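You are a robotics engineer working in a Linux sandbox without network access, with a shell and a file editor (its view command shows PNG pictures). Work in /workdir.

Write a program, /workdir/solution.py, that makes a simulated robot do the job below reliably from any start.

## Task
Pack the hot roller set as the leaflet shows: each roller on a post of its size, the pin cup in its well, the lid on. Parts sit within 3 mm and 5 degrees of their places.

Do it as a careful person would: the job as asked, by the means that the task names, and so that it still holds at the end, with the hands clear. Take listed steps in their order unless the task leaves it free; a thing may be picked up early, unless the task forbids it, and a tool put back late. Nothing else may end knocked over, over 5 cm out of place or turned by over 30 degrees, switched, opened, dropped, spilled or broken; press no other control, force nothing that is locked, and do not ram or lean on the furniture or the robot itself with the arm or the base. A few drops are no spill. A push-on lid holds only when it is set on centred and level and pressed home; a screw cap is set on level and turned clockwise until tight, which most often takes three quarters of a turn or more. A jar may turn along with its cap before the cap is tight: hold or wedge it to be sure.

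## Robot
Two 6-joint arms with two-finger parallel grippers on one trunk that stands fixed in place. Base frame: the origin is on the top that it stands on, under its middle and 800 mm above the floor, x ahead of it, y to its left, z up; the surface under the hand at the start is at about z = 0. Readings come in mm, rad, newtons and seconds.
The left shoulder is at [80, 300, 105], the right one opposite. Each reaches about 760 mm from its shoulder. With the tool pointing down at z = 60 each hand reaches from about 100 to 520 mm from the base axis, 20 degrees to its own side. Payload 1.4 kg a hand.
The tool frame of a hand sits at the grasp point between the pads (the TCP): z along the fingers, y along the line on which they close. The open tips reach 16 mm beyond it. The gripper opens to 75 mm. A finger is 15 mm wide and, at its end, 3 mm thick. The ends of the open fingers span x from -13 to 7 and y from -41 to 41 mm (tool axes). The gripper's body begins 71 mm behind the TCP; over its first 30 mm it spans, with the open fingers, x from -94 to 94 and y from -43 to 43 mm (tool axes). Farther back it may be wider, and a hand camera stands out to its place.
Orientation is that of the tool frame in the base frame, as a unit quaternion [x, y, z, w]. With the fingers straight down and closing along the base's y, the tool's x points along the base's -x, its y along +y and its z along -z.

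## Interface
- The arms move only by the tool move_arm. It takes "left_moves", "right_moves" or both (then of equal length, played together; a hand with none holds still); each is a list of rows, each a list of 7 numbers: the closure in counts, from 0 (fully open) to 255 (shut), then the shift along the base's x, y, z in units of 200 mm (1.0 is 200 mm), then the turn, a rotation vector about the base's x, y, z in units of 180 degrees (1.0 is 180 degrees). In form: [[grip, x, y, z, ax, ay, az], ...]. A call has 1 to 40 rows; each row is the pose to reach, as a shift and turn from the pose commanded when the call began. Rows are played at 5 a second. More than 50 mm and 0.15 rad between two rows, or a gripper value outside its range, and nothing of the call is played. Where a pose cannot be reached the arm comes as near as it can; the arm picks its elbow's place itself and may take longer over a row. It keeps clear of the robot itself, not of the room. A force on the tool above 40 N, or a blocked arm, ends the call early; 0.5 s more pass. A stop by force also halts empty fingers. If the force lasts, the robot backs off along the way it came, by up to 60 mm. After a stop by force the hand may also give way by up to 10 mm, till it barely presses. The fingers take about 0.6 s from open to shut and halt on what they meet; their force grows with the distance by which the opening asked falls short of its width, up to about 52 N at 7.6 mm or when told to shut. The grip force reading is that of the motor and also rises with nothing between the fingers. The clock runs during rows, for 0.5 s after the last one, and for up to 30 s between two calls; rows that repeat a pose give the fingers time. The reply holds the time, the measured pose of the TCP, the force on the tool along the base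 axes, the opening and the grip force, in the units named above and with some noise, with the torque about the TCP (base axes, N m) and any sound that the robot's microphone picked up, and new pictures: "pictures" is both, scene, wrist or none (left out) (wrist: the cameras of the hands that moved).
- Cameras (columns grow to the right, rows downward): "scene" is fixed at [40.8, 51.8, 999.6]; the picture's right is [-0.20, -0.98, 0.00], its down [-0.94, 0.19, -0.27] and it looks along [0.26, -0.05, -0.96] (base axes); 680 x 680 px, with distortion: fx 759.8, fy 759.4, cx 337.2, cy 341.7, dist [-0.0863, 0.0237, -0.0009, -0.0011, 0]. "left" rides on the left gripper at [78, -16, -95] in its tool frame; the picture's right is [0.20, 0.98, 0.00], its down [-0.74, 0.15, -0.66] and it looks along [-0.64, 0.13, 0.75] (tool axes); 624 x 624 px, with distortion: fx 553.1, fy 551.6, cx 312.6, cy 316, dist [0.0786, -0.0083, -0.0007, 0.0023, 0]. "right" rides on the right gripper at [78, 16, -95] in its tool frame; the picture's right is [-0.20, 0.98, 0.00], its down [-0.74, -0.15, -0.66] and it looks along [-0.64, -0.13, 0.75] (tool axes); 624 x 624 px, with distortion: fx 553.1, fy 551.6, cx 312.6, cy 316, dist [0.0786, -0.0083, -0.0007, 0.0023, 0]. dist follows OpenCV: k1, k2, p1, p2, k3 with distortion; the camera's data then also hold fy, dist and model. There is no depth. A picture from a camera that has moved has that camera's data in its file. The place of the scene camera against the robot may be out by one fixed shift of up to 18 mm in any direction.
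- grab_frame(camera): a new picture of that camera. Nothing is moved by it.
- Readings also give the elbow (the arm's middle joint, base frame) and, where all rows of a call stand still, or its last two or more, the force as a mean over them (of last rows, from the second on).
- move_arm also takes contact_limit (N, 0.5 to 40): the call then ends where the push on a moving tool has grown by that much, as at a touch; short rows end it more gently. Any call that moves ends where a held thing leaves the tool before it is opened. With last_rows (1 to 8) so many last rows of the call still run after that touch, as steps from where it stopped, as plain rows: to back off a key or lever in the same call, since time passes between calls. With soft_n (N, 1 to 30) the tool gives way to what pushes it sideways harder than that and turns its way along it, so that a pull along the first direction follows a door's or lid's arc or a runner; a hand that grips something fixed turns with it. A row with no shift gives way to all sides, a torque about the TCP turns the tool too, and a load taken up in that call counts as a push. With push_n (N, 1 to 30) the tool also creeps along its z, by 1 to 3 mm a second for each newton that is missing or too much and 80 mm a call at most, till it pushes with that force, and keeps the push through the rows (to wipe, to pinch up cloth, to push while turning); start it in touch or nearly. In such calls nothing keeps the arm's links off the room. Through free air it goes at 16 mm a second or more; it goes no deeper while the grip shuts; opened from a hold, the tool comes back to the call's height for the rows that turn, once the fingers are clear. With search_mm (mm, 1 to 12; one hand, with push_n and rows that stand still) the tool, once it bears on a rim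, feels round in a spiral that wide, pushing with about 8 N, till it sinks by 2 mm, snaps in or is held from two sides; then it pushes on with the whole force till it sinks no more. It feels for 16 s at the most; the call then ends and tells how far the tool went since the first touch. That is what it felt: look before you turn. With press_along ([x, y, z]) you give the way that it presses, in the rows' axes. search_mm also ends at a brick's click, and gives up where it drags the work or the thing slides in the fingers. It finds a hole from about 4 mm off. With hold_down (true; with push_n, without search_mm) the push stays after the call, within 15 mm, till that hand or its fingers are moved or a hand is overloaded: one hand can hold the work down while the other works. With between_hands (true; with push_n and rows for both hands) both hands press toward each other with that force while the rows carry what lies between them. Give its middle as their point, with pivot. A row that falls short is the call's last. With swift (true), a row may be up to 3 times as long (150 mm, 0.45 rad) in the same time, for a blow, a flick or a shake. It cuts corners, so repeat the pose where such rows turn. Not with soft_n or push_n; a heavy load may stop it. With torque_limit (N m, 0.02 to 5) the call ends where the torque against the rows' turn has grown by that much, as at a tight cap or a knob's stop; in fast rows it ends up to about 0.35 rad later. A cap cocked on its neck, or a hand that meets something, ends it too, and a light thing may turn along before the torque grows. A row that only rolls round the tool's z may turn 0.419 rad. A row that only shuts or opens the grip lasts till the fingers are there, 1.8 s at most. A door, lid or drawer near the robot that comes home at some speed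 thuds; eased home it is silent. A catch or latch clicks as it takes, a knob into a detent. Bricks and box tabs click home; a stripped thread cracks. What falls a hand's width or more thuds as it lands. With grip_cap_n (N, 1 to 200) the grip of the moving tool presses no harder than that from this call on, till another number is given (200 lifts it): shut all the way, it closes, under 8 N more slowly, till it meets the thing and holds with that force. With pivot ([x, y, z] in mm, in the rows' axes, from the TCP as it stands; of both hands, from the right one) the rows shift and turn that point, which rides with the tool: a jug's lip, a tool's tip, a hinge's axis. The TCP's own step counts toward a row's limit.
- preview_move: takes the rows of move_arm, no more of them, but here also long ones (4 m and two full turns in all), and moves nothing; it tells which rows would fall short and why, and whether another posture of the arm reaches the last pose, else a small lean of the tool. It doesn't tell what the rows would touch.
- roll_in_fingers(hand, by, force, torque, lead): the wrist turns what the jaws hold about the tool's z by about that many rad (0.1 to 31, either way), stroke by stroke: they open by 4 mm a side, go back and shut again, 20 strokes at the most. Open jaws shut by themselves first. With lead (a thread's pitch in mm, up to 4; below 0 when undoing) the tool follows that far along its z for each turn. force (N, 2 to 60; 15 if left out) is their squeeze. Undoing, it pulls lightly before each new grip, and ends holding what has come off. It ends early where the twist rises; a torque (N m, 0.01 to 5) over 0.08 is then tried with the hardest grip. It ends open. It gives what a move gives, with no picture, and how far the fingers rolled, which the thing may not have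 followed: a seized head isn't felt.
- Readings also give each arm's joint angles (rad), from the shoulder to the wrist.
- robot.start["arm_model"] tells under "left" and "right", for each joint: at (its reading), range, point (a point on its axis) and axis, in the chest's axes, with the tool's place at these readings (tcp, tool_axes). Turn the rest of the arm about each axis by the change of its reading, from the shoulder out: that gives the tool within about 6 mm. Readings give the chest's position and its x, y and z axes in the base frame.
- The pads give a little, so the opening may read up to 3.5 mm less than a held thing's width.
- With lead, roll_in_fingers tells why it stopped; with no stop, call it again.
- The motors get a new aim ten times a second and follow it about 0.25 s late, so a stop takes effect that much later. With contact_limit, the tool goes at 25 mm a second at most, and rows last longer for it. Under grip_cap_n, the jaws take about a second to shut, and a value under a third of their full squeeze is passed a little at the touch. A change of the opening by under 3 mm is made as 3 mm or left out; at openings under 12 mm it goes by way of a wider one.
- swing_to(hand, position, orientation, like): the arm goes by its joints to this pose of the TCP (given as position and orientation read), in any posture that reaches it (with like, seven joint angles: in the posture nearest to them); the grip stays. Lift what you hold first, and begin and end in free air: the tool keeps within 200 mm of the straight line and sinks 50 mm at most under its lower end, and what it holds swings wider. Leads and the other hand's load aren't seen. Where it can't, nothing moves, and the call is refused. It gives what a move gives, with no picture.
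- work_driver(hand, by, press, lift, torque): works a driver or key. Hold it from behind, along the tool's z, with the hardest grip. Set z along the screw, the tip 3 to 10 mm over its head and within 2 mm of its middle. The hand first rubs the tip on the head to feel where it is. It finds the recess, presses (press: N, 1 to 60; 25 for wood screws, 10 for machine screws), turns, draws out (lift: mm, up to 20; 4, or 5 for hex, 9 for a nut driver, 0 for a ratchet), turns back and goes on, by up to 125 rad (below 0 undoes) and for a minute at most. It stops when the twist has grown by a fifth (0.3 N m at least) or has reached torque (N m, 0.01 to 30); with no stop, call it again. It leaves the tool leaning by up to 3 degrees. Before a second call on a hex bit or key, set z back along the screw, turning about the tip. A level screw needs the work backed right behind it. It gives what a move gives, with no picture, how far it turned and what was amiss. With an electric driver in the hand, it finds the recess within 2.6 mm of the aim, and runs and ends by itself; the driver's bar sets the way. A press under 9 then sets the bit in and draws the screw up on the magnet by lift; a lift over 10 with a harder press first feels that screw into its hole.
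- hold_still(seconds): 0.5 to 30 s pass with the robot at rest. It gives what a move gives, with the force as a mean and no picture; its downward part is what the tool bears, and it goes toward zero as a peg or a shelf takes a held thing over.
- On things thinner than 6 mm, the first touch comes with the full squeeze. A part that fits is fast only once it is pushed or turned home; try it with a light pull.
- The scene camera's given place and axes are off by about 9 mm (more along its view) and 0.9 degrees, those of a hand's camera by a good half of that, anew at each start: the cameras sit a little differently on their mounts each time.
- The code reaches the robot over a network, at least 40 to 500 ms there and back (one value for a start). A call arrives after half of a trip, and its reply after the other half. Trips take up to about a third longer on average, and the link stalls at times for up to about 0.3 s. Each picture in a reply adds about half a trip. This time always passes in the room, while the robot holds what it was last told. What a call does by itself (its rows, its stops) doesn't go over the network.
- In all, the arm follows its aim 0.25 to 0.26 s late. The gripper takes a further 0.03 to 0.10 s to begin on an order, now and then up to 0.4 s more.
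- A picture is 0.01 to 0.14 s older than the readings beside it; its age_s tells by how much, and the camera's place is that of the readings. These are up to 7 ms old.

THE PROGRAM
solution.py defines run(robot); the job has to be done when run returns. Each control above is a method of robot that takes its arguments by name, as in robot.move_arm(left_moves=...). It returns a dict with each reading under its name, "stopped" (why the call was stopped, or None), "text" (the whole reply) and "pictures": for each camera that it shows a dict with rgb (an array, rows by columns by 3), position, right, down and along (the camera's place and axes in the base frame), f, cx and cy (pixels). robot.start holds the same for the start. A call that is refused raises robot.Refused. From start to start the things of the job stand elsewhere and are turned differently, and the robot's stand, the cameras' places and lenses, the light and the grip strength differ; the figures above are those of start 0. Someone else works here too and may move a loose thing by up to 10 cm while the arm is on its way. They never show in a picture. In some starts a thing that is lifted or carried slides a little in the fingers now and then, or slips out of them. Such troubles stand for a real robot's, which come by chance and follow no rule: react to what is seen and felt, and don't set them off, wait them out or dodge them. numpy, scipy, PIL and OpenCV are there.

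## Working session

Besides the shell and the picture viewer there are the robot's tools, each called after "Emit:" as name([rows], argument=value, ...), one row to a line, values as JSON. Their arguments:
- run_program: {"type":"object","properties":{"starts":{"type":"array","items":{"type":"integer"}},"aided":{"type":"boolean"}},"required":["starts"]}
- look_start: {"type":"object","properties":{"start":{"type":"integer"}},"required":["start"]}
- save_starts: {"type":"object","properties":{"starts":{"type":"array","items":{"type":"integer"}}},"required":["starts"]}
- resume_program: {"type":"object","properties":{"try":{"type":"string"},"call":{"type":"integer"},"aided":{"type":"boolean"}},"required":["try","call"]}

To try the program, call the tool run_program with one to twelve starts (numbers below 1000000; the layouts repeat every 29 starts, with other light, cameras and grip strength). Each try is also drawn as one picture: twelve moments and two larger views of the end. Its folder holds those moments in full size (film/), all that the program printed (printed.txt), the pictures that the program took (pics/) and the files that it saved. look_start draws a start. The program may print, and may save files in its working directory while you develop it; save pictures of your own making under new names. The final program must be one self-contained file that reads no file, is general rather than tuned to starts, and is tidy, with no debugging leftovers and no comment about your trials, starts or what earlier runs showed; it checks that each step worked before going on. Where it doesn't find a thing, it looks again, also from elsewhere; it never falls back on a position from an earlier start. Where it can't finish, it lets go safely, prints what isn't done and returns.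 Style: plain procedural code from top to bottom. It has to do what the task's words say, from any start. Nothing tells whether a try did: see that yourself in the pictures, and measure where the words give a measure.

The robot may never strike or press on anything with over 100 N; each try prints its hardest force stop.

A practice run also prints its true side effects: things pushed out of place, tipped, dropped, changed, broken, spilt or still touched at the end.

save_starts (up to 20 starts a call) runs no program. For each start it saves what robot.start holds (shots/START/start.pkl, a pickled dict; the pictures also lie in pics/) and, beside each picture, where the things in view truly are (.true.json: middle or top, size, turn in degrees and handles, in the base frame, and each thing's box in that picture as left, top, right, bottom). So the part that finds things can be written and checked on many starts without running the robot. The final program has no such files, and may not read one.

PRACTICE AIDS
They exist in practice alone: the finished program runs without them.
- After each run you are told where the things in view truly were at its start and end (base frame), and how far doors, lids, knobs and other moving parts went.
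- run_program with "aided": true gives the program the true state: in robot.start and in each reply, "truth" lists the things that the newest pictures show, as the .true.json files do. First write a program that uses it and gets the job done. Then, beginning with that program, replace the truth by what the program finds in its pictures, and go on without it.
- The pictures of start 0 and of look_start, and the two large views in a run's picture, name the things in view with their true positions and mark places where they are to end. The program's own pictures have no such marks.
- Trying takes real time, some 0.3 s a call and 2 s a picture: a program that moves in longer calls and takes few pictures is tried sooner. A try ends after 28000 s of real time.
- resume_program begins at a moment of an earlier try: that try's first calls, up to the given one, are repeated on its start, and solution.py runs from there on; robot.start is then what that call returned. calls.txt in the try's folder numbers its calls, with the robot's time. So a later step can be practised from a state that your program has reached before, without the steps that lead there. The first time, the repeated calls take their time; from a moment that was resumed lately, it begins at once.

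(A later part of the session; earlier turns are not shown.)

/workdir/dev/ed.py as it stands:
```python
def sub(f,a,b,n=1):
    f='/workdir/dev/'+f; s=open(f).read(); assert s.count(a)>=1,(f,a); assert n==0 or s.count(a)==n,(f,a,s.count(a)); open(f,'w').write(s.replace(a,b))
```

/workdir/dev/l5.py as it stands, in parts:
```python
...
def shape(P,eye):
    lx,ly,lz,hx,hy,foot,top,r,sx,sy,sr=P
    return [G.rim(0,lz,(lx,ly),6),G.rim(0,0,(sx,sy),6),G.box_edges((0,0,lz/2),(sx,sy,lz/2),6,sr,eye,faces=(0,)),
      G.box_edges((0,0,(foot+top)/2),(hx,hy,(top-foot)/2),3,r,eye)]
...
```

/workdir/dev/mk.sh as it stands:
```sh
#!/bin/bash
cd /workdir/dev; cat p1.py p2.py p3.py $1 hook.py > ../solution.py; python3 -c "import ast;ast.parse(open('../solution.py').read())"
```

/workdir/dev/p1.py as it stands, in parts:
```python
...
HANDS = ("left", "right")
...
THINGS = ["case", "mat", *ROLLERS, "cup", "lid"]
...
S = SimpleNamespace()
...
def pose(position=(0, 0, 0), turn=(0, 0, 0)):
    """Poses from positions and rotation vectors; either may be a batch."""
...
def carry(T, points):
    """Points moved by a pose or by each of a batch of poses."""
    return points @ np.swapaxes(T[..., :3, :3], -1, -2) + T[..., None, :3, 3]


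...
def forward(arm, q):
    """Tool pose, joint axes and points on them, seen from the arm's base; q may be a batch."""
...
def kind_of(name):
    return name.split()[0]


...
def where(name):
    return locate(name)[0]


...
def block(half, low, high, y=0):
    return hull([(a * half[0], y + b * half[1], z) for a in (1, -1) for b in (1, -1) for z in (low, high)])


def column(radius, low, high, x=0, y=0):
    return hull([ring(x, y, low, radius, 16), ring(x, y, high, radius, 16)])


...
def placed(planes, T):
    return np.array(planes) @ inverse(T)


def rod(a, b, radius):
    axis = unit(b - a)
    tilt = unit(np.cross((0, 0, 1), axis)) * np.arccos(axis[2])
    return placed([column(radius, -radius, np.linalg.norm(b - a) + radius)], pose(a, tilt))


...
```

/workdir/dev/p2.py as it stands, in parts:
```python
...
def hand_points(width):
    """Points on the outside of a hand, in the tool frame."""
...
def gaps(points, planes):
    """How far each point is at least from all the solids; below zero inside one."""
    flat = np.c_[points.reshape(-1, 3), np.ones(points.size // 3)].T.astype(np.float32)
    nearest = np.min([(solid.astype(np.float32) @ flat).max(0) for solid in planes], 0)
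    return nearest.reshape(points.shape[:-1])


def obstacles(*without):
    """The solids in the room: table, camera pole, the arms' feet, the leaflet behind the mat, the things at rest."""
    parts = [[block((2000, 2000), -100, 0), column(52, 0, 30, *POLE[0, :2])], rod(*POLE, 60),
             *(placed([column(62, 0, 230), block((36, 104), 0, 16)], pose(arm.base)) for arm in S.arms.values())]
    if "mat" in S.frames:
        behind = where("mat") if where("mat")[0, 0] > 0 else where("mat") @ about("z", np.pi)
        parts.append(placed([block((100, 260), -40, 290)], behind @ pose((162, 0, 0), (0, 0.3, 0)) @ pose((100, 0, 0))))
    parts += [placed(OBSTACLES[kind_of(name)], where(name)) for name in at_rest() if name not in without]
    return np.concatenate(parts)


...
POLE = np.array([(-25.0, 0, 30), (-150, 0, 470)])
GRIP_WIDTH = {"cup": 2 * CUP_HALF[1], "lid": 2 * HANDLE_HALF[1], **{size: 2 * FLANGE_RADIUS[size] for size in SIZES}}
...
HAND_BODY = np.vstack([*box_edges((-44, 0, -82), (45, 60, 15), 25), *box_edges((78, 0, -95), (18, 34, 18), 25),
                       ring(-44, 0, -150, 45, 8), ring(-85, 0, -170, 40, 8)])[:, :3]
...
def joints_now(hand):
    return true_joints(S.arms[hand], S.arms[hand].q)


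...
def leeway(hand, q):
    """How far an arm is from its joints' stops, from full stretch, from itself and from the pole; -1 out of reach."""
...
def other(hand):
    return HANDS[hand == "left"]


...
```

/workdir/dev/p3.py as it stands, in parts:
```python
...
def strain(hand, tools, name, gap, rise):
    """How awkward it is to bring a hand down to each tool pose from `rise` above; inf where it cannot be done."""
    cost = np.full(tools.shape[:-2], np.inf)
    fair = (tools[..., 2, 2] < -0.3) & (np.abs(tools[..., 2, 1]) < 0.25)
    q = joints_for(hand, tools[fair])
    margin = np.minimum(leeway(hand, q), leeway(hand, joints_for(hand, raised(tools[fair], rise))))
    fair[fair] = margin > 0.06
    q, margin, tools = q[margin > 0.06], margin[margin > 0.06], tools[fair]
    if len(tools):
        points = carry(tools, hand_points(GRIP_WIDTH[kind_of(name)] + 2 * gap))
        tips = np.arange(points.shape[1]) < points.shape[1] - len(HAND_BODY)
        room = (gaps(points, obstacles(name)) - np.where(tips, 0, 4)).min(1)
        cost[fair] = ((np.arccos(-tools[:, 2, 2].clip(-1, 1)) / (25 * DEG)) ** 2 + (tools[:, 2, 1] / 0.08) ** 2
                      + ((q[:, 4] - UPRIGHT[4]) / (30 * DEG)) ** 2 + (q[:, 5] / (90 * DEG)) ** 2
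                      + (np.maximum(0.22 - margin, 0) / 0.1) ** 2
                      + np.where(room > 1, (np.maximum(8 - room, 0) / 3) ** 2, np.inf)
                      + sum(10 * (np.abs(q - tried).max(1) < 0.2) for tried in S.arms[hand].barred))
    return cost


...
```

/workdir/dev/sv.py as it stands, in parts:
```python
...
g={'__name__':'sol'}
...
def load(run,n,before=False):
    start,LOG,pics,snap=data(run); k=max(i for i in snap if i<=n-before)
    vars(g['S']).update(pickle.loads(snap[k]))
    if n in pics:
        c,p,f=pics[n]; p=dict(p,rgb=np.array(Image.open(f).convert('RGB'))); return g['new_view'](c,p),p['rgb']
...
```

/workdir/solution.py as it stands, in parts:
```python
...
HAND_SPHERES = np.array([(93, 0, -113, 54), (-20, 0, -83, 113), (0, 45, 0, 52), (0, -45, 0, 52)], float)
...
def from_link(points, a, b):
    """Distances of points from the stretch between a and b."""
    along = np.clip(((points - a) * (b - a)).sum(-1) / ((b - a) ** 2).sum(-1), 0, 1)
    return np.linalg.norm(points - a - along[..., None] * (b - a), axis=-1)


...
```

```bash
cd /workdir/dev; cat sv.py | head -40; cat > z2.py <<'E'
from sv import *
G=g['SimpleNamespace'](**g); S=G.S
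import gzip,pickle
for run,calls in (('022_start77',(89,94)),('020_start75',(196,200)),('020_start72',(273,)),('019_start62',(201,))):
    st,log=pickle.load(open(f'../runs/{run}/log.pkl','rb')); sn=pickle.load(gzip.open(f'../runs/{run}/snap.pkl'))
    for c in calls:
        k=max(x for x in sn if x<c); vars(S).update(pickle.loads(sn[k])); r=log[c-1][2]
        arm=S.arms['right']; arm.q=np.array(r['right_joint angles'])[G.JOINTS]
        T=G.where('right'); Tr=G.pose(arm.base)@G.forward(arm,arm.q)[0]
        for name,TT in (('true',T),('read',Tr)):
            P=G.carry(TT,G.hand_points(r['right_gripper_width']))
            J=G.forward(arm,arm.q)[2]+arm.base
            print(run,c,name,TT[:3,3],'pole',G.gaps(P,G.rod(*G.POLE,60)).min().round(1),'foot',G.gaps(P,G.placed([G.column(62,0,230)],G.pose(S.arms['left'].base))).min().round(1),'q',np.degrees(arm.q).round(), 'leeway',G.leeway('right',G.joints_now('right')).round(2), 'links-pole', [G.gaps(np.linspace(J[i],J[i+1],20),G.rod(*G.POLE,60)).min().round() for i in (2,3,4)])
E
python3 z2.py
```

```text
"""snapshot viewer: sv.py [-b] run:call ...  (call = trace index just after the picture); -b shows the state before it"""
import os; os.environ['OMP_NUM_THREADS']=os.environ['OPENBLAS_NUM_THREADS']='1'
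import pickle,gzip,glob,sys,numpy as np
from PIL import Image
g={'__name__':'sol'}
exec(''.join(open(f'/workdir/dev/p{k}.py').read() for k in (1,2,3)),g); exec(open('/workdir/dev/tu.py').read(),g)
_C={}
def data(run):
    if run not in _C:
        d=glob.glob(f'/workdir/runs/{run}')[0]; start,LOG=pickle.load(open(d+'/log.pkl','rb'))
        files=sorted(glob.glob(d+'/pics/*.png'),key=lambda f:int(os.path.basename(f).split('_')[0])); q={c:[f for f in files if f.endswith(c+'.png')][1:] for c in('left','right','scene')}
        pics={}
        for i,(k,a,r) in enumerate(LOG):
            for c,p in r['pictures'].items(): pics[i+1]=(c,p,q[c].pop(0))
        _C[run]=(start,LOG,pics,pickle.loads(gzip.open(d+'/snap.pkl').read()))
    return _C[run]
def load(run,n,before=False):
    start,LOG,pics,snap=data(run); k=max(i for i in snap if i<=n-before)
    vars(g['S']).update(pickle.loads(snap[k]))
    if n in pics:
        c,p,f=pics[n]; p=dict(p,rgb=np.array(Image.open(f).convert('RGB'))); return g['new_view'](c,p),p['rgb']
if __name__=='__main__':
    ims=[];lab=[]; args=[a for a in sys.argv[1:] if a[0]!='-']; run=None
    for a in args:
        if ':' in a: run,a=a.split(':')
        v,rgb=load(run,int(a),'-b' in sys.argv); ims.append(g['overlay'](v,rgb) if '-r' not in sys.argv else rgb); lab.append(f'{run}:{a}')
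    g['sheet'](ims,1 if len(ims)==1 else 2 if len(ims)<5 else 3,size=900 if len(ims)==1 else 700 if len(ims)<5 else 520,labels=lab)
022_start77 89 true [ 39.32 157.27  64.19] pole 20.1 foot 14.7 q [ 94.  33.  73.  47.  86. -11.] leeway 0.22 links-pole [np.float32(84.0), np.float32(118.0), np.float32(131.0)]
022_start77 89 read [ 28.24 183.08  84.3 ] pole 30.5 foot -2.6 q [ 94.  33.  73.  47.  86. -11.] leeway 0.22 links-pole [np.float32(84.0), np.float32(118.0), np.float32(131.0)]
022_start77 94 true [ 42.33 156.21  64.96] pole 60.5 foot 12.3 q [ 94.  41.  59.  66.  77. -60.] leeway 0.22 links-pole [np.float32(80.0), np.float32(137.0), np.float32(135.0)]
022_start77 94 read [ 28.72 184.58  82.98] pole 75.1 foot 6.4 q [ 94.  41.  59.  66.  77. -60.] leeway 0.22 links-pole [np.float32(80.0), np.float32(137.0), np.float32(135.0)]
020_start75 196 true [ 89.98 -32.21  68.19] pole -3.2 foot 156.1 q [ 89.   8. 107.  62.  88. -30.] leeway 0.31 links-pole [np.float32(109.0), np.float32(97.0), np.float32(78.0)]
020_start75 196 read [ 84.22 -20.99  74.29] pole -5.1 foot 155.1 q [ 89.   8. 107.  62.  88. -30.] leeway 0.31 links-pole [np.float32(109.0), np.float32(97.0), np.float32(78.0)]
020_start75 200 true [ 89.61 -35.66  48.5 ] pole 2.5 foot 188.9 q [ 84.  -2. 122.  46.  80. -34.] leeway 0.38 links-pole [np.float32(126.0), np.float32(110.0), np.float32(89.0)]
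020_start75 200 read [ 84.36 -23.43  56.71] pole 0.3 foot 178.7 q [ 84.  -2. 122.  46.  80. -34.] leeway 0.38 links-pole [np.float32(126.0), np.float32(110.0), np.float32(89.0)]
020_start72 273 true [ 95.97 -36.16  52.56] pole 7.8 foot 155.2 q [ 85.  10. 110.  60.  88. -26.] leeway 0.36 links-pole [np.float32(120.0), np.float32(109.0), np.float32(89.0)]
020_start72 273 read [ 94.99 -31.41  54.37] pole 6.8 foot 153.2 q [ 85.  10. 110.  60.  88. -26.] leeway 0.36 links-pole [np.float32(120.0), np.float32(109.0), np.float32(89.0)]
019_start62 201 true [100.07 -58.91  69.89] pole 11.0 foot 205.7 q [ 92.  -3. 119.  59.  89. -61.] leeway 0.25 links-pole [np.float32(99.0), np.float32(72.0), np.float32(66.0)]
019_start62 201 read [ 85.8  -47.86  72.09] pole 2.9 foot 199.6 q [ 92.  -3. 119.  59.  89. -61.] leeway 0.25 links-pole [np.float32(99.0), np.float32(72.0), np.float32(66.0)]
```

```bash
cd /workdir/dev; cat > z3.py <<'E'
from sv import *
G=g['SimpleNamespace'](**g); S=G.S
import gzip,pickle
for run,calls in (('022_start77',(89,94)),('020_start75',(196,200)),('020_start72',(273,)),('019_start62',(201,))):
    st,log=pickle.load(open(f'../runs/{run}/log.pkl','rb')); sn=pickle.load(gzip.open(f'../runs/{run}/snap.pkl'))
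    for c in calls:
        k=max(x for x in sn if x<c); vars(S).update(pickle.loads(sn[k])); r=log[c-1][2]
        arm=S.arms['right']; arm.q=np.array(r['right_joint angles'])[G.JOINTS]
        Tr=G.pose(arm.base)@G.forward(arm,arm.q)[0]; C=G.carry(Tr,G.HAND_SPHERES[:,:3]); L=S.arms['left']
        print(run,c,'pole',G.from_link(C,*G.POLE)-G.HAND_SPHERES[:,3],'foot',G.from_link(C,L.base,L.base+L.points[1])-G.HAND_SPHERES[:,3],L.base,L.points[1])
E
python3 z3.py; cat ../runs/021_start0/printed.txt | head -30; cat ../runs/021_start0/solution.py | tail -50; ls -la poleD.pkl self.pkl; grep -l poleD *.py
```

```text
022_start77 89 pole [ 70.98  74.04 121.29 170.62] foot [196.49  44.89 104.33  53.36] [ 60.1 299.8   0. ] [ 20.    -0.03 105.1 ]
022_start77 94 pole [173.53  82.    99.44 188.85] foot [139.41  37.19 116.27  28.08] [ 60.1 299.8   0. ] [ 20.    -0.03 105.1 ]
020_start75 196 pole [167.18  20.53  38.05 103.06] foot [364.53 199.39 291.83 251.07] [ 60.  299.9   0. ] [ 20.   -0.  105.2]
020_start75 200 pole [177.67  28.01  35.31  99.09] foot [382.2  217.42 294.14 253.88] [ 60.  299.9   0. ] [ 20.   -0.  105.2]
020_start72 273 pole [169.56  28.86  43.03 112.21] foot [372.91 202.58 296.21 269.96] [ 60.  300.1   0. ] [ 20.    -0.04 105.  ]
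019_start62 201 pole [196.39  21.14  79.36  86.74] foot [361.95 236.32 335.89 257.45] [ 60. 300.   0.] [ 20.    -0.05 105.1 ]
def run(robot):
    begin(robot)
    troubled, troubles = False, []
    for _ in range(120):
        try:
            if troubled:
                recover()
                troubled = False
            elif due() is None:
                for hand in HANDS:
                    park(hand)
                print("The set is packed.")
                return
            else:
                advance(due())
        except (Setback, robot.Refused) as trouble:
            print("Setback:", trouble)
            troubled = True
            troubles.append(str(trouble))
            if len(troubles) > 25 or troubles.count(troubles[-1]) > 5:
                break
    give_up()

def run(robot):
    import pickle
    begin(robot)
    out = []
    rng = np.random.default_rng(1)
    for hand in HANDS:
        arm = S.arms[hand]; s = np.sign(arm.base[1])
        park(other(hand))
        p = np.array([200, s * 70, 190.0]); travel(hand, tool_pose(p, heading_to(hand, p), 10 * DEG))
        first = pose(arm.base) @ forward(arm, arm.aim)[0]
        n = 0
        while n < 220:
            z, pitch, yaw, around = rng.uniform((15, -35, -100, -40), (230, 60, 100, 110))
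            if rng.random() < .6: z = rng.uniform(15, 90); pitch = rng.uniform(-15, 35)
            Ts = []
            for r in np.arange(215, 35, -5.0):
                p = np.array([r * np.cos(around * DEG) - 10, s * r * np.sin(around * DEG), z])
                T = tool_pose(p, heading_to(hand, p) + yaw * DEG, pitch * DEG)
                q = backward(arm, pose(-arm.base) @ T)
                if leeway(hand, q) > 0.03: Ts.append(T)
                elif Ts: break
            if len(Ts) < 12: continue
            Ts = np.array(Ts); n += 1
            rows = np.c_[np.full(len(Ts), 80), (Ts[:, :3, 3] - first[:3, 3]) / 200, Rotation.from_matrix(Ts[:, :3, :3] @ first[:3, :3].T).as_rotvec() / np.pi]
            try: out.append((hand, Ts, robot.preview_move(**{hand + '_moves': rows.tolist()})['text']))
            except robot.Refused as e: out.append((hand, Ts, 'REFUSED ' + str(e)))
    pickle.dump((out, {h: S.arms[h] for h in HANDS}), open('preview.pkl', 'wb'))
-rw-r--r-- 1 agent agent 4095602 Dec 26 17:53 poleD.pkl
-rw-r--r-- 1 agent agent  356222 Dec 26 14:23 self.pkl
m3.py
m4.py
m5.py
```

```bash
cd /workdir/dev; cp p1.py old/p1_c7.py; cp p2.py old/p2_c7.py; cp p3.py old/p3_c7.py; cat > /tmp/e.py <<'E'
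from ed import sub
sub('p2.py','''def obstacles(*without):
    """The solids in the room: table, camera pole, the arms' feet, the leaflet behind the mat, the things at rest."""
    parts = [[block((2000, 2000), -100, 0), column(52, 0, 30, *POLE[0, :2])], rod(*POLE, 60),
             *(placed([column(62, 0, 230), block((36, 104), 0, 16)], pose(arm.base)) for arm in S.arms.values())]
''','''def robot_body(*hands):
    """The solids of the camera's pole and of some arms' feet."""
    feet = [placed([column(62, 0, 230), block((36, 104), 0, 16)], pose(S.arms[hand].base)) for hand in hands]
    return np.concatenate([[column(52, 0, 30, *POLE[0, :2])], rod(*POLE, 60), *feet])


def obstacles(*without):
    """The solids in the room: the table, the robot's body, the leaflet behind the mat, the things at rest."""
    parts = [[block((2000, 2000), -100, 0)], robot_body(*HANDS)]
''')
sub('p3.py','''    cost = np.full(tools.shape[:-2], np.inf)
    fair = (''','''    arm, cost = S.arms[hand], np.full(tools.shape[:-2], np.inf)
    fair = (''')
sub('p3.py','''        points = carry(tools, hand_points(GRIP_WIDTH[kind_of(name)] + 2 * gap))
        tips = np.arange(points.shape[1]) < points.shape[1] - len(HAND_BODY)
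        room = (gaps(points, obstacles(name)) - np.where(tips, 0, 4)).min(1)
''','''        points = hand_points(GRIP_WIDTH[kind_of(name)] + 2 * gap)
        tips = np.arange(len(points)) < len(points) - len(HAND_BODY)
        room = (gaps(carry(tools, points), obstacles(name)) - np.where(tips, 0, 4)).min(1)
        # The robot keeps clear of itself by its own readings, errors and all.
        as_read = pose(arm.base) @ forward(arm, q - arm.offsets)[0]
        reserve = gaps(carry(as_read, points), robot_body(other(hand))).min(1)
''')
sub('p3.py','''                      + (np.maximum(0.22 - margin, 0) / 0.1) ** 2
''','''                      + (np.maximum(0.22 - margin, 0) / 0.1) ** 2 + (np.maximum(20 - reserve, 0) / 6) ** 2
''')
sub('p3.py','''for tried in S.arms[hand].barred))''','''for tried in arm.barred))''')
sub('p3.py','''            troubles.append(str(trouble))
            if len(troubles) > 25 or troubles.count(troubles[-1]) > 5:''','''            troubles.append((str(trouble), sum(map(is_packed, THINGS))))
            if len(troubles) > 30 or troubles.count(troubles[-1]) > 5:''')
E
python3 /tmp/e.py 2>&1 || PYTHONPATH=. python3 /tmp/e.py; export OMP_NUM_THREADS=1 OPENBLAS_NUM_THREADS=1; time python3 mock.py $(seq 0 28) 2>&1 | cut -c1-200 | grep -v "OK drops 0 hits 0 .. | The set is packed"; ./mk.sh
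```

```text
Traceback (most recent call last):
  File "/tmp/e.py", line 1, in <module>
    from ed import sub
ModuleNotFoundError: No module named 'ed'
real	3m36.043s
user	6m52.365s
sys	0m3.075s
```

Emit:
run_program(starts=[80,81,82,83,84,85,86,87,88,89,90,91])

```text
start 80: the program ran to its end; ended at 573 s after 239 calls; force stops 0; side effects: none; picture: runs/023_start80/film.png
truly, at the start (base frame, mm): roller case middle [303.0, -100.0, 52.0], turned -90.0 degrees; large hair roller middle [223.0, 90.0, 36.0], turned -90.0 degrees; large hair roller middle [303.0, 230.0, 36.0], turned -90.0 degrees; large hair roller middle [383.0, 160.0, 36.0], turned -90.0 degrees; medium hair roller middle [84.0, 27.0, 31.0], turned 126.0 degrees; medium hair roller middle [303.0, 90.0, 36.0], turned -90.0 degrees; medium hair roller middle [383.0, 230.0, 36.0], turned -90.0 degrees; small hair roller middle [223.0, 230.0, 36.0], turned -90.0 degrees; small hair roller middle [383.0, 90.0, 36.0], turned -90.0 degrees; small hair roller middle [303.0, 160.0, 36.0], turned -90.0 degrees; pin cup middle [181.0, -30.0, 25.0], turned -180.0 degrees; clear roller lid middle [303.0, -365.0, 58.0], turned -180.0 degrees; grey work mat middle [303.0, -100.0, 3.0], turned -90.0 degrees; roller leaflet middle [567.0, -100.0, 133.0], turned -90.0 degrees
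truly, at the end (base frame, mm): roller case middle [303.0, -100.0, 52.0], turned -90.0 degrees; large hair roller middle [346.0, -125.0, 80.0], turned -151.0 degrees; large hair roller middle [347.0, -15.0, 80.0], turned -111.0 degrees; large hair roller middle [347.0, -70.0, 80.0], turned -121.0 degrees; medium hair roller middle [299.0, -70.0, 80.0], turned -175.0 degrees; medium hair roller middle [299.0, -125.0, 80.0], turned -101.0 degrees; medium hair roller middle [299.0, -15.0, 80.0], turned -100.0 degrees; small hair roller middle [257.0, -15.0, 80.0], turned 169.0 degrees; small hair roller middle [257.0, -125.0, 80.0], turned -109.0 degrees; small hair roller middle [257.0, -70.0, 80.0], turned -150.0 degrees; pin cup middle [303.0, -183.0, 69.0], turned 90.0 degrees; clear roller lid middle [303.0, -99.0, 94.0], turned -90.0 degrees; polish lid middle [230.0, -740.0, 15.0], turned -90.0 degrees; polish tin middle [230.0, -740.0, 8.0], turned -90.0 degrees; polish dauber middle [220.0, -830.0, 37.0], turned -90.0 degrees; shoe brush middle [325.0, -800.0, 20.0], turned -85.0 degrees
The set is packed.
calls 239 pics 59 packed 11 setbacks 0

start 81: the program ran to its end; ended at 885 s after 440 calls; force stops 0; side effects: none; picture: runs/023_start81/film.png
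truly, at the start (base frame, mm): roller case middle [303.0, 50.0, 52.0], turned -90.0 degrees; large hair roller middle [223.0, 240.0, 36.0], turned -90.0 degrees; large hair roller middle [303.0, 380.0, 36.0], turned -90.0 degrees; large hair roller middle [383.0, 310.0, 36.0], turned -90.0 degrees; medium hair roller middle [223.0, 310.0, 36.0], turned -90.0 degrees; medium hair roller middle [303.0, 240.0, 36.0], turned -90.0 degrees; medium hair roller middle [383.0, 380.0, 36.0], turned -90.0 degrees; small hair roller middle [383.0, 240.0, 36.0], turned -90.0 degrees; small hair roller middle [303.0, 310.0, 36.0], turned -90.0 degrees; pin cup middle [74.0, 131.0, 20.0], turned -165.0 degrees; clear roller lid middle [303.0, -215.0, 58.0], turned -180.0 degrees; grey work mat middle [303.0, 50.0, 3.0], turned -90.0 degrees; roller leaflet middle [567.0, 50.0, 133.0], turned -90.0 degrees; polish lid middle [230.0, -590.0, 15.0], turned -90.0 degrees; polish tin middle [230.0, -590.0, 8.0], turned -90.0 degrees
truly, at the end (base frame, mm): roller case middle [303.0, 50.0, 52.0], turned -90.0 degrees; large hair roller middle [347.0, 136.0, 80.0], turned -140.0 degrees; large hair roller middle [347.0, 80.0, 80.0], turned -149.0 degrees; large hair roller middle [347.0, 26.0, 80.0], turned -130.0 degrees; medium hair roller middle [299.0, 135.0, 80.0], turned -69.0 degrees; medium hair roller middle [299.0, 25.0, 80.0], turned -99.0 degrees; medium hair roller middle [299.0, 80.0, 80.0], turned -110.0 degrees; small hair roller middle [257.0, 135.0, 80.0], turned -149.0 degrees; small hair roller middle [257.0, 25.0, 80.0], turned -169.0 degrees; small hair roller middle [257.0, 80.0, 80.0], turned -99.0 degrees; pin cup middle [304.0, -33.0, 69.0], turned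 90.0 degrees; clear roller lid middle [303.0, 51.0, 94.0], turned -90.0 degrees; polish lid middle [230.0, -590.0, 15.0], turned -90.0 degrees; polish tin middle [230.0, -590.0, 8.0], turned -90.0 degrees; polish dauber middle [220.0, -680.0, 37.0], turned -90.0 degrees; shoe brush middle [325.0, -650.0, 20.0], turned -85.0 degrees
Setback: the cup does not go in
Setback: the cup does not go in
Setback: the cup does not go in
Setback: the cup does not go in
Setback: the cup does not go in
The set is packed.
calls 440 pics 105 packed 11 setbacks 5

start 82: the program ran to its end; ended at 580 s after 249 calls; force stops 0; side effects: none; picture: runs/023_start82/film.png
truly, at the start (base frame, mm): roller case middle [303.0, 50.0, 52.0], turned -90.0 degrees; large hair roller middle [223.0, 240.0, 36.0], turned -90.0 degrees; large hair roller middle [303.0, 380.0, 36.0], turned -90.0 degrees; large hair roller middle [383.0, 310.0, 36.0], turned -90.0 degrees; medium hair roller middle [-5.0, 161.0, 31.0], turned -59.0 degrees; medium hair roller middle [303.0, 240.0, 36.0], turned -90.0 degrees; medium hair roller middle [383.0, 380.0, 36.0], turned -90.0 degrees; small hair roller middle [223.0, 380.0, 36.0], turned -90.0 degrees; small hair roller middle [383.0, 240.0, 36.0], turned -90.0 degrees; small hair roller middle [303.0, 310.0, 36.0], turned -90.0 degrees; pin cup middle [181.0, 120.0, 25.0], turned -180.0 degrees; clear roller lid middle [303.0, -215.0, 58.0], turned -180.0 degrees; grey work mat middle [303.0, 50.0, 3.0], turned -90.0 degrees; roller leaflet middle [567.0, 50.0, 133.0], turned -90.0 degrees; polish lid middle [230.0, -590.0, 15.0], turned -90.0 degrees; polish tin middle [230.0, -590.0, 8.0], turned -90.0 degrees
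truly, at the end (base frame, mm): roller case middle [303.0, 50.0, 52.0], turned -90.0 degrees; large hair roller middle [347.0, 135.0, 80.0], turned -60.0 degrees; large hair roller middle [346.0, 80.0, 80.0], turned -149.0 degrees; large hair roller middle [346.0, 25.0, 80.0], turned -130.0 degrees; medium hair roller middle [299.0, 25.0, 80.0], turned -169.0 degrees; medium hair roller middle [299.0, 80.0, 80.0], turned -99.0 degrees; medium hair roller middle [299.0, 135.0, 80.0], turned -122.0 degrees; small hair roller middle [257.0, 80.0, 80.0], turned 120.0 degrees; small hair roller middle [257.0, 25.0, 80.0], turned -169.0 degrees; small hair roller middle [257.0, 135.0, 80.0], turned -89.0 degrees; pin cup middle [302.0, -34.0, 69.0], turned 90.0 degrees; clear roller lid middle [304.0, 50.0, 94.0], turned -90.0 degrees; polish lid middle [230.0, -590.0, 15.0], turned -90.0 degrees; polish tin middle [230.0, -590.0, 8.0], turned -90.0 degrees; polish dauber middle [220.0, -680.0, 37.0], turned -90.0 degrees; shoe brush middle [325.0, -650.0, 20.0], turned -85.0 degrees
The set is packed.
calls 249 pics 62 packed 11 setbacks 0

start 83: the program ran to its end; ended at 551 s after 238 calls; force stops 0; side effects: none; picture: runs/023_start83/film.png
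truly, at the start (base frame, mm): roller case middle [303.0, -150.0, 52.0], turned -90.0 degrees; large hair roller middle [223.0, 40.0, 36.0], turned -90.0 degrees; large hair roller middle [303.0, 180.0, 36.0], turned -90.0 degrees; large hair roller middle [383.0, 110.0, 36.0], turned -90.0 degrees; medium hair roller middle [223.0, 110.0, 36.0], turned -90.0 degrees; medium hair roller middle [303.0, 40.0, 36.0], turned -90.0 degrees; medium hair roller middle [383.0, 180.0, 36.0], turned -90.0 degrees; small hair roller middle [223.0, 180.0, 36.0], turned -90.0 degrees; small hair roller middle [383.0, 40.0, 36.0], turned -90.0 degrees; small hair roller middle [303.0, 110.0, 36.0], turned -90.0 degrees; pin cup middle [90.0, -65.0, 20.0], turned -38.0 degrees; clear roller lid middle [303.0, -415.0, 58.0], turned -180.0 degrees; grey work mat middle [303.0, -150.0, 3.0], turned -90.0 degrees; roller leaflet middle [580.0, -150.0, 133.0], turned -90.0 degrees; second bench drawer middle [108.0, -308.0, -127.0], slid to 0.0 (shut 0.0, open 340.0)
truly, at the end (base frame, mm): roller case middle [303.0, -150.0, 52.0], turned -90.0 degrees; large hair roller middle [347.0, -120.0, 80.0], turned -140.0 degrees; large hair roller middle [347.0, -65.0, 80.0], turned -110.0 degrees; large hair roller middle [347.0, -175.0, 80.0], turned -116.0 degrees; medium hair roller middle [299.0, -175.0, 80.0], turned -160.0 degrees; medium hair roller middle [299.0, -120.0, 80.0], turned -110.0 degrees; medium hair roller middle [299.0, -65.0, 80.0], turned -152.0 degrees; small hair roller middle [257.0, -175.0, 80.0], turned -164.0 degrees; small hair roller middle [257.0, -120.0, 80.0], turned -110.0 degrees; small hair roller middle [257.0, -65.0, 80.0], turned -60.0 degrees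; pin cup middle [304.0, -234.0, 69.0], turned -90.0 degrees; clear roller lid middle [303.0, -149.0, 94.0], turned -90.0 degrees; polish lid middle [230.0, -790.0, 15.0], turned -90.0 degrees; polish tin middle [230.0, -790.0, 8.0], turned -90.0 degrees; polish dauber middle [220.0, -880.0, 37.0], turned -90.0 degrees; shoe brush middle [325.0, -850.0, 20.0], turned -85.0 degrees
truly, parts that move: second bench drawer slides from 0 (shut) to 340 (open) mm: 0 at the start, 0 to 0 on the way, 0 at the end
The set is packed.
calls 238 pics 58 packed 11 setbacks 0

start 84: the program ran to its end; ended at 552 s after 224 calls; force stops 0; side effects: none; picture: runs/023_start84/film.png
truly, at the start (base frame, mm): roller case middle [303.0, 0.0, 52.0], turned -90.0 degrees; large hair roller middle [223.0, 190.0, 36.0], turned -90.0 degrees; large hair roller middle [303.0, 330.0, 36.0], turned -90.0 degrees; large hair roller middle [383.0, 260.0, 36.0], turned -90.0 degrees; medium hair roller middle [223.0, 260.0, 36.0], turned -90.0 degrees; medium hair roller middle [303.0, 190.0, 36.0], turned -90.0 degrees; medium hair roller middle [383.0, 330.0, 36.0], turned -90.0 degrees; small hair roller middle [223.0, 330.0, 36.0], turned -90.0 degrees; small hair roller middle [383.0, 190.0, 36.0], turned -90.0 degrees; small hair roller middle [303.0, 260.0, 36.0], turned -90.0 degrees; pin cup middle [105.0, 113.0, 20.0], turned -9.0 degrees; clear roller lid middle [303.0, -265.0, 58.0], turned -180.0 degrees; grey work mat middle [303.0, 0.0, 3.0], turned -90.0 degrees; roller leaflet middle [570.0, 5.0, 133.0], turned -90.0 degrees
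truly, at the end (base frame, mm): roller case middle [303.0, 0.0, 52.0], turned -90.0 degrees; large hair roller middle [347.0, 85.0, 80.0], turned -70.0 degrees; large hair roller middle [347.0, 30.0, 80.0], turned -140.0 degrees; large hair roller middle [347.0, -25.0, 80.0], turned -130.0 degrees; medium hair roller middle [299.0, 85.0, 80.0], turned -120.0 degrees; medium hair roller middle [299.0, -25.0, 80.0], turned -90.0 degrees; medium hair roller middle [299.0, 30.0, 80.0], turned -120.0 degrees; small hair roller middle [257.0, 85.0, 80.0], turned 120.0 degrees; small hair roller middle [257.0, -25.0, 80.0], turned -160.0 degrees; small hair roller middle [257.0, 30.0, 80.0], turned -170.0 degrees; pin cup middle [303.0, -83.0, 69.0], turned -90.0 degrees; clear roller lid middle [303.0, 1.0, 94.0], turned -90.0 degrees; polish lid middle [230.0, -640.0, 15.0], turned -90.0 degrees; polish tin middle [230.0, -640.0, 8.0], turned -90.0 degrees; polish dauber middle [220.0, -730.0, 37.0], turned -90.0 degrees; shoe brush middle [325.0, -700.0, 20.0], turned -85.0 degrees
The set is packed.
calls 224 pics 58 packed 11 setbacks 0

start 85: the program ran to its end; ended at 711 s after 261 calls; force stops 0; side effects: none; picture: runs/023_start85/film.png
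truly, at the start (base frame, mm): roller case middle [303.0, -150.0, 52.0], turned -90.0 degrees; large hair roller middle [223.0, 40.0, 36.0], turned -90.0 degrees; large hair roller middle [303.0, 180.0, 36.0], turned -90.0 degrees; large hair roller middle [383.0, 110.0, 36.0], turned -90.0 degrees; medium hair roller middle [108.0, -87.0, 31.0], turned 29.0 degrees; medium hair roller middle [303.0, 40.0, 36.0], turned -90.0 degrees; medium hair roller middle [383.0, 180.0, 36.0], turned -90.0 degrees; small hair roller middle [223.0, 180.0, 36.0], turned -90.0 degrees; small hair roller middle [383.0, 40.0, 36.0], turned -90.0 degrees; small hair roller middle [303.0, 110.0, 36.0], turned -90.0 degrees; pin cup middle [119.0, 75.0, 23.0], turned 76.0 degrees; clear roller lid middle [303.0, -415.0, 58.0], turned 180.0 degrees; grey work mat middle [303.0, -150.0, 3.0], turned -90.0 degrees; roller leaflet middle [567.0, -150.0, 133.0], turned -90.0 degrees; second bench drawer middle [108.0, -308.0, -127.0], slid to 0.0 (shut 0.0, open 340.0); first bench drawer middle [108.0, 197.0, -127.0], slid to 0.0 (shut 0.0, open 340.0)
truly, at the end (base frame, mm): roller case middle [303.0, -150.0, 52.0], turned -90.0 degrees; large hair roller middle [347.0, -119.0, 80.0], turned -150.0 degrees; large hair roller middle [347.0, -65.0, 80.0], turned -120.0 degrees; large hair roller middle [347.0, -175.0, 80.0], turned -120.0 degrees; medium hair roller middle [299.0, -120.0, 80.0], turned -31.0 degrees; medium hair roller middle [299.0, -175.0, 80.0], turned -140.0 degrees; medium hair roller middle [299.0, -65.0, 80.0], turned -100.0 degrees; small hair roller middle [257.0, -175.0, 80.0], turned -151.0 degrees; small hair roller middle [257.0, -65.0, 80.0], turned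 -89.0 degrees; small hair roller middle [257.0, -120.0, 80.0], turned -150.0 degrees; pin cup middle [302.0, -233.0, 69.0], turned 90.0 degrees; clear roller lid middle [304.0, -149.0, 94.0], turned -90.0 degrees; polish lid middle [230.0, -790.0, 15.0], turned -90.0 degrees; polish tin middle [230.0, -790.0, 8.0], turned -90.0 degrees; polish dauber middle [220.0, -880.0, 37.0], turned -90.0 degrees; shoe brush middle [325.0, -850.0, 20.0], turned -85.0 degrees
truly, parts that move: second bench drawer slides from 0 (shut) to 340 (open) mm: 0 at the start, 0 to 0 on the way, 0 at the end; first bench drawer slides from 0 (shut) to 340 (open) mm: 0 at the start, 0 to 0 on the way, 0 at the end
Setback: the right hand's camera does not find the case and the fingers
The set is packed.
calls 261 pics 70 packed 11 setbacks 1

start 86: the program ran to its end; ended at 461 s after 204 calls; force stops 0; side effects: none; picture: runs/023_start86/film.png
truly, at the start (base frame, mm): roller case middle [303.0, 50.0, 52.0], turned -90.0 degrees; large hair roller middle [223.0, 240.0, 36.0], turned -90.0 degrees; large hair roller middle [303.0, 380.0, 36.0], turned -90.0 degrees; large hair roller middle [383.0, 310.0, 36.0], turned -90.0 degrees; medium hair roller middle [223.0, 310.0, 36.0], turned -90.0 degrees; medium hair roller middle [303.0, 240.0, 36.0], turned -90.0 degrees; medium hair roller middle [383.0, 380.0, 36.0], turned -90.0 degrees; small hair roller middle [223.0, 380.0, 36.0], turned -90.0 degrees; small hair roller middle [383.0, 240.0, 36.0], turned -90.0 degrees; small hair roller middle [303.0, 310.0, 36.0], turned -90.0 degrees; pin cup middle [119.0, 184.0, 23.0], turned 129.0 degrees; clear roller lid middle [303.0, -215.0, 58.0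], turned -180.0 degrees; grey work mat middle [303.0, 50.0, 3.0], turned -90.0 degrees; roller leaflet middle [567.0, 50.0, 133.0], turned -90.0 degrees; polish lid middle [230.0, -590.0, 15.0], turned -90.0 degrees; polish tin middle [230.0, -590.0, 8.0], turned -90.0 degrees
truly, at the end (base frame, mm): roller case middle [303.0, 50.0, 52.0], turned -90.0 degrees; large hair roller middle [347.0, 135.0, 80.0], turned -138.0 degrees; large hair roller middle [347.0, 25.0, 80.0], turned -149.0 degrees; large hair roller middle [347.0, 80.0, 80.0], turned -116.0 degrees; medium hair roller middle [299.0, 135.0, 80.0], turned -69.0 degrees; medium hair roller middle [299.0, 25.0, 80.0], turned -96.0 degrees; medium hair roller middle [298.0, 80.0, 80.0], turned -119.0 degrees; small hair roller middle [257.0, 135.0, 80.0], turned -89.0 degrees; small hair roller middle [257.0, 80.0, 80.0], turned -89.0 degrees; small hair roller middle [257.0, 25.0, 80.0], turned -88.0 degrees; pin cup middle [119.0, 184.0, 23.0], turned 129.0 degrees; clear roller lid middle [303.0, -215.0, 58.0], turned -180.0 degrees; polish lid middle [230.0, -590.0, 15.0], turned -90.0 degrees; polish dauber middle [220.0, -680.0, 37.0], turned -90.0 degrees; shoe brush middle [325.0, -650.0, 20.0], turned -85.0 degrees; green t-shirt middle [-48.0, 788.0, 48.0], its own corners (two of the hem, then the upper outer ends) [[-44.0, 672.0, 19.0], [-68.0, 803.0, 7.0], [77.0, 696.0, 8.0], [-110.0, 715.0, 7.0]], the middle of its top edge [-19.0, 917.0, 10.0], 13% lying open
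Setback: out of reach
Setback: out of reach
Setback: out of reach
Setback: out of reach
Setback: out of reach
Setback: out of reach
Not done: cup, lid
calls 204 pics 57 packed 9 setbacks 6

start 87: the program ran to its end; ended at 647 s after 248 calls; force stops 0; side effects: none; picture: runs/023_start87/film.png
truly, at the start (base frame, mm): roller case middle [303.0, -100.0, 52.0], turned -90.0 degrees; large hair roller middle [223.0, 90.0, 36.0], turned -90.0 degrees; large hair roller middle [303.0, 230.0, 36.0], turned -90.0 degrees; large hair roller middle [383.0, 160.0, 36.0], turned -90.0 degrees; medium hair roller middle [223.0, 160.0, 36.0], turned -90.0 degrees; medium hair roller middle [303.0, 90.0, 36.0], turned -90.0 degrees; medium hair roller middle [383.0, 230.0, 36.0], turned -90.0 degrees; small hair roller middle [223.0, 230.0, 36.0], turned -90.0 degrees; small hair roller middle [383.0, 90.0, 36.0], turned -90.0 degrees; small hair roller middle [303.0, 160.0, 36.0], turned -90.0 degrees; pin cup middle [181.0, -30.0, 25.0], turned -180.0 degrees; clear roller lid middle [303.0, -365.0, 58.0], turned -180.0 degrees; grey work mat middle [303.0, -100.0, 3.0], turned -90.0 degrees; roller leaflet middle [567.0, -100.0, 133.0], turned -90.0 degrees
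truly, at the end (base frame, mm): roller case middle [303.0, -100.0, 52.0], turned -90.0 degrees; large hair roller middle [347.0, -125.0, 80.0], turned -148.0 degrees; large hair roller middle [347.0, -15.0, 80.0], turned -124.0 degrees; large hair roller middle [347.0, -70.0, 80.0], turned -96.0 degrees; medium hair roller middle [299.0, -125.0, 80.0], turned -145.0 degrees; medium hair roller middle [299.0, -70.0, 80.0], turned -111.0 degrees; medium hair roller middle [299.0, -15.0, 80.0], turned -99.0 degrees; small hair roller middle [257.0, -15.0, 80.0], turned 169.0 degrees; small hair roller middle [257.0, -70.0, 80.0], turned -150.0 degrees; small hair roller middle [257.0, -125.0, 80.0], turned -140.0 degrees; pin cup middle [303.0, -183.0, 69.0], turned 90.0 degrees; clear roller lid middle [303.0, -100.0, 94.0], turned -90.0 degrees; polish lid middle [230.0, -740.0, 15.0], turned -90.0 degrees; polish tin middle [230.0, -740.0, 8.0], turned -90.0 degrees; polish dauber middle [220.0, -830.0, 37.0], turned -90.0 degrees; shoe brush middle [325.0, -800.0, 20.0], turned -85.0 degrees
Setback: the large roller 3 is not where it was
The set is packed.
calls 248 pics 63 packed 11 setbacks 1

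start 88: the program ran to its end; ended at 607 s after 242 calls; force stops 0; side effects: none; picture: runs/023_start88/film.png
truly, at the start (base frame, mm): roller case middle [303.0, -150.0, 52.0], turned -90.0 degrees; large hair roller middle [223.0, 40.0, 36.0], turned -90.0 degrees; large hair roller middle [303.0, 180.0, 36.0], turned -90.0 degrees; large hair roller middle [383.0, 110.0, 36.0], turned -90.0 degrees; medium hair roller middle [27.0, -84.0, 31.0], turned 168.0 degrees; medium hair roller middle [303.0, 40.0, 36.0], turned -90.0 degrees; medium hair roller middle [383.0, 180.0, 36.0], turned -90.0 degrees; small hair roller middle [223.0, 180.0, 36.0], turned -90.0 degrees; small hair roller middle [383.0, 40.0, 36.0], turned -90.0 degrees; small hair roller middle [303.0, 110.0, 36.0], turned -90.0 degrees; pin cup middle [123.0, -81.0, 22.0], turned 25.0 degrees; clear roller lid middle [303.0, -415.0, 58.0], turned -180.0 degrees; grey work mat middle [303.0, -150.0, 3.0], turned -90.0 degrees; roller leaflet middle [567.0, -150.0, 133.0], turned -90.0 degrees; second bench drawer middle [108.0, -308.0, -127.0], slid to 0.0 (shut 0.0, open 340.0); first bench drawer middle [108.0, 197.0, -127.0], slid to 0.0 (shut 0.0, open 340.0)
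truly, at the end (base frame, mm): roller case middle [303.0, -150.0, 52.0], turned -90.0 degrees; large hair roller middle [347.0, -120.0, 80.0], turned -140.0 degrees; large hair roller middle [347.0, -65.0, 80.0], turned -119.0 degrees; large hair roller middle [347.0, -174.0, 80.0], turned -118.0 degrees; medium hair roller middle [299.0, -175.0, 80.0], turned 77.0 degrees; medium hair roller middle [299.0, -120.0, 80.0], turned -110.0 degrees; medium hair roller middle [299.0, -65.0, 80.0], turned -90.0 degrees; small hair roller middle [257.0, -175.0, 80.0], turned -161.0 degrees; small hair roller middle [257.0, -120.0, 80.0], turned -109.0 degrees; small hair roller middle [257.0, -65.0, 80.0], turned -60.0 degrees; pin cup middle [304.0, -233.0, 69.0], turned -90.0 degrees; clear roller lid middle [304.0, -150.0, 94.0], turned -90.0 degrees; polish lid middle [230.0, -790.0, 15.0], turned -90.0 degrees; polish tin middle [230.0, -790.0, 8.0], turned -90.0 degrees; polish dauber middle [220.0, -880.0, 37.0], turned -90.0 degrees; shoe brush middle [325.0, -850.0, 20.0], turned -85.0 degrees
truly, parts that move: second bench drawer slides from 0 (shut) to 340 (open) mm: 0 at the start, 0 to 0 on the way, 0 at the end; first bench drawer slides from 0 (shut) to 340 (open) mm: 0 at the start, 0 to 0 on the way, 0 at the end
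The set is packed.
calls 242 pics 61 packed 11 setbacks 0

start 89: the program ran to its end; ended at 535 s after 233 calls; force stops 0; side effects: none; picture: runs/023_start89/film.png
truly, at the start (base frame, mm): roller case middle [303.0, -150.0, 52.0], turned -90.0 degrees; large hair roller middle [223.0, 40.0, 36.0], turned -90.0 degrees; large hair roller middle [303.0, 180.0, 36.0], turned -90.0 degrees; large hair roller middle [383.0, 110.0, 36.0], turned -90.0 degrees; medium hair roller middle [223.0, 110.0, 36.0], turned -90.0 degrees; medium hair roller middle [303.0, 40.0, 36.0], turned -90.0 degrees; medium hair roller middle [383.0, 180.0, 36.0], turned -90.0 degrees; small hair roller middle [223.0, 180.0, 36.0], turned -90.0 degrees; small hair roller middle [383.0, 40.0, 36.0], turned -90.0 degrees; small hair roller middle [303.0, 110.0, 36.0], turned -90.0 degrees; pin cup middle [106.0, 39.0, 20.0], turned -86.0 degrees; clear roller lid middle [303.0, -415.0, 58.0], turned -180.0 degrees; grey work mat middle [303.0, -150.0, 3.0], turned -90.0 degrees; roller leaflet middle [567.0, -150.0, 133.0], turned -90.0 degrees; blue shorts middle [271.0, 675.0, -71.0], its own corners (two of the hem, then the upper outer ends) [[262.0, 623.0, -103.0], [379.0, 628.0, -103.0], [393.0, 736.0, -101.0], [244.0, 763.0, -101.0]], the middle of its top edge [349.0, 691.0, -103.0], 18% lying open
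truly, at the end (base frame, mm): roller case middle [303.0, -150.0, 52.0], turned -90.0 degrees; large hair roller middle [347.0, -120.0, 80.0], turned -100.0 degrees; large hair roller middle [348.0, -65.0, 80.0], turned -120.0 degrees; large hair roller middle [347.0, -175.0, 80.0], turned -120.0 degrees; medium hair roller middle [299.0, -175.0, 80.0], turned -161.0 degrees; medium hair roller middle [299.0, -120.0, 80.0], turned -100.0 degrees; medium hair roller middle [299.0, -64.0, 80.0], turned -100.0 degrees; small hair roller middle [257.0, -175.0, 80.0], turned -142.0 degrees; small hair roller middle [257.0, -120.0, 80.0], turned -100.0 degrees; small hair roller middle [257.0, -65.0, 80.0], turned -71.0 degrees; pin cup middle [303.0, -234.0, 69.0], turned 90.0 degrees; clear roller lid middle [303.0, -149.0, 94.0], turned -90.0 degrees; green t-shirt middle [-48.0, 588.0, 48.0], its own corners (two of the hem, then the upper outer ends) [[-44.0, 472.0, 19.0], [-68.0, 603.0, 7.0], [77.0, 496.0, 8.0], [-110.0, 515.0, 7.0]], the middle of its top edge [-19.0, 717.0, 10.0], 13% lying open; polish lid middle [230.0, -790.0, 15.0], turned -90.0 degrees; polish tin middle [230.0, -790.0, 8.0], turned -90.0 degrees; blue shorts middle [271.0, 675.0, -71.0], its own corners (two of the hem, then the upper outer ends) [[262.0, 623.0, -103.0], [379.0, 628.0, -103.0], [393.0, 736.0, -101.0], [244.0, 763.0, -101.0]], the middle of its top edge [349.0, 691.0, -103.0], 18% lying open
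The set is packed.
calls 233 pics 58 packed 11 setbacks 0

start 90: the program ran to its end; ended at 868 s after 426 calls; force stops 0; side effects: roller lid is still touched; picture: runs/023_start90/film.png
truly, at the start (base frame, mm): roller case middle [303.0, -150.0, 52.0], turned -90.0 degrees; large hair roller middle [303.0, 180.0, 36.0], turned -90.0 degrees; large hair roller middle [383.0, 110.0, 36.0], turned -90.0 degrees; medium hair roller middle [111.0, 34.0, 14.0], turned -82.0 degrees; medium hair roller middle [303.0, 40.0, 36.0], turned -90.0 degrees; medium hair roller middle [383.0, 180.0, 36.0], turned -90.0 degrees; small hair roller middle [223.0, 180.0, 36.0], turned -90.0 degrees; small hair roller middle [383.0, 40.0, 36.0], turned -90.0 degrees; small hair roller middle [303.0, 110.0, 36.0], turned -90.0 degrees; pin cup middle [181.0, -80.0, 25.0], turned -180.0 degrees; clear roller lid middle [303.0, -415.0, 58.0], turned -180.0 degrees; grey work mat middle [303.0, -150.0, 3.0], turned -90.0 degrees; roller leaflet middle [567.0, -150.0, 133.0], turned -90.0 degrees; second bench drawer middle [108.0, -308.0, -127.0], slid to 0.0 (shut 0.0, open 340.0); first bench drawer middle [108.0, 197.0, -127.0], slid to 0.0 (shut 0.0, open 340.0); blue shorts middle [271.0, 675.0, -71.0], its own corners (two of the hem, then the upper outer ends) [[262.0, 623.0, -103.0], [379.0, 628.0, -103.0], [393.0, 736.0, -101.0], [244.0, 763.0, -101.0]], the middle of its top edge [349.0, 691.0, -103.0], 18% lying open
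truly, at the end (base frame, mm): roller case middle [301.0, -150.0, 52.0], turned -90.0 degrees; large hair roller middle [345.0, -175.0, 81.0], turned -137.0 degrees; large hair roller middle [345.0, -120.0, 80.0], turned -120.0 degrees; large hair roller middle [346.0, -65.0, 80.0], turned -111.0 degrees; medium hair roller middle [298.0, -65.0, 80.0], turned 105.0 degrees; medium hair roller middle [297.0, -175.0, 80.0], turned -139.0 degrees; medium hair roller middle [298.0, -120.0, 80.0], turned -152.0 degrees; small hair roller middle [255.0, -65.0, 80.0], turned -21.0 degrees; small hair roller middle [256.0, -120.0, 80.0], turned -151.0 degrees; clear roller lid middle [282.0, -142.0, 120.0], turned -93.0 degrees; grey work mat middle [302.0, -150.0, 3.0], turned -90.0 degrees; green t-shirt middle [-48.0, 588.0, 48.0], its own corners (two of the hem, then the upper outer ends) [[-44.0, 472.0, 19.0], [-68.0, 603.0, 7.0], [77.0, 496.0, 8.0], [-110.0, 515.0, 7.0]], the middle of its top edge [-19.0, 717.0, 10.0], 13% lying open; blue shorts middle [271.0, 675.0, -71.0], its own corners (two of the hem, then the upper outer ends) [[262.0, 623.0, -103.0], [379.0, 628.0, -103.0], [393.0, 736.0, -101.0], [244.0, 763.0, -101.0]], the middle of its top edge [349.0, 691.0, -103.0], 18% lying open; roller leaflet middle [567.0, -150.0, 133.0], turned -90.0 degrees; second bench drawer middle [108.0, -308.0, -127.0], slid to 0.0 (shut 0.0, open 340.0)
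truly, parts that move: second bench drawer slides from 0 (shut) to 340 (open) mm: 0 at the start, 0 to 0 on the way, 0 at the end; first bench drawer slides from 0 (shut) to 340 (open) mm: 0 at the start, 0 to 0 on the way, 0 at the end; third bench drawer slides from 0 (shut) to 340 (open) mm: 0 at the start, 0 to 0 on the way, 0 at the end
Setback: the cup does not go in
Setback: the cup does not go in
Setback: out of reach
Setback: out of reach
Setback: out of reach
Setback: out of reach
Setback: out of reach
Setback: out of reach
While clearing up: out of reach
While clearing up: out of reach
Not done: lid
calls 426 pics 95 packed 10 setbacks 10

start 91: the program ran to its end; ended at 688 s after 254 calls; force stops 0; side effects: none; picture: runs/023_start91/film.png
truly, at the start (base frame, mm): roller case middle [303.0, -150.0, 52.0], turned -90.0 degrees; large hair roller middle [223.0, 40.0, 36.0], turned -90.0 degrees; large hair roller middle [303.0, 180.0, 36.0], turned -90.0 degrees; large hair roller middle [383.0, 110.0, 36.0], turned -90.0 degrees; medium hair roller middle [223.0, 110.0, 36.0], turned -90.0 degrees; medium hair roller middle [303.0, 40.0, 36.0], turned -90.0 degrees; medium hair roller middle [383.0, 180.0, 36.0], turned -90.0 degrees; small hair roller middle [223.0, 180.0, 36.0], turned -90.0 degrees; small hair roller middle [383.0, 40.0, 36.0], turned -90.0 degrees; small hair roller middle [303.0, 110.0, 36.0], turned -90.0 degrees; pin cup middle [104.0, -63.0, 20.0], turned -116.0 degrees; clear roller lid middle [303.0, -415.0, 58.0], turned -180.0 degrees; grey work mat middle [303.0, -150.0, 3.0], turned -90.0 degrees; roller leaflet middle [567.0, -150.0, 133.0], turned -90.0 degrees
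truly, at the end (base frame, mm): roller case middle [303.0, -150.0, 52.0], turned -90.0 degrees; large hair roller middle [347.0, -120.0, 80.0], turned -153.0 degrees; large hair roller middle [347.0, -65.0, 80.0], turned -120.0 degrees; large hair roller middle [347.0, -175.0, 80.0], turned -119.0 degrees; medium hair roller middle [299.0, -120.0, 80.0], turned -139.0 degrees; medium hair roller middle [298.0, -175.0, 80.0], turned -118.0 degrees; medium hair roller middle [299.0, -65.0, 80.0], turned -163.0 degrees; small hair roller middle [257.0, -175.0, 80.0], turned -149.0 degrees; small hair roller middle [257.0, -65.0, 80.0], turned -18.0 degrees; small hair roller middle [257.0, -120.0, 80.0], turned -149.0 degrees; pin cup middle [303.0, -233.0, 69.0], turned 90.0 degrees; clear roller lid middle [304.0, -150.0, 94.0], turned -90.0 degrees; polish lid middle [230.0, -790.0, 15.0], turned -90.0 degrees; polish tin middle [230.0, -790.0, 8.0], turned -90.0 degrees; polish dauber middle [220.0, -880.0, 37.0], turned -90.0 degrees; shoe brush middle [325.0, -850.0, 20.0], turned -85.0 degrees
The set is packed.
calls 254 pics 64 packed 11 setbacks 0
```

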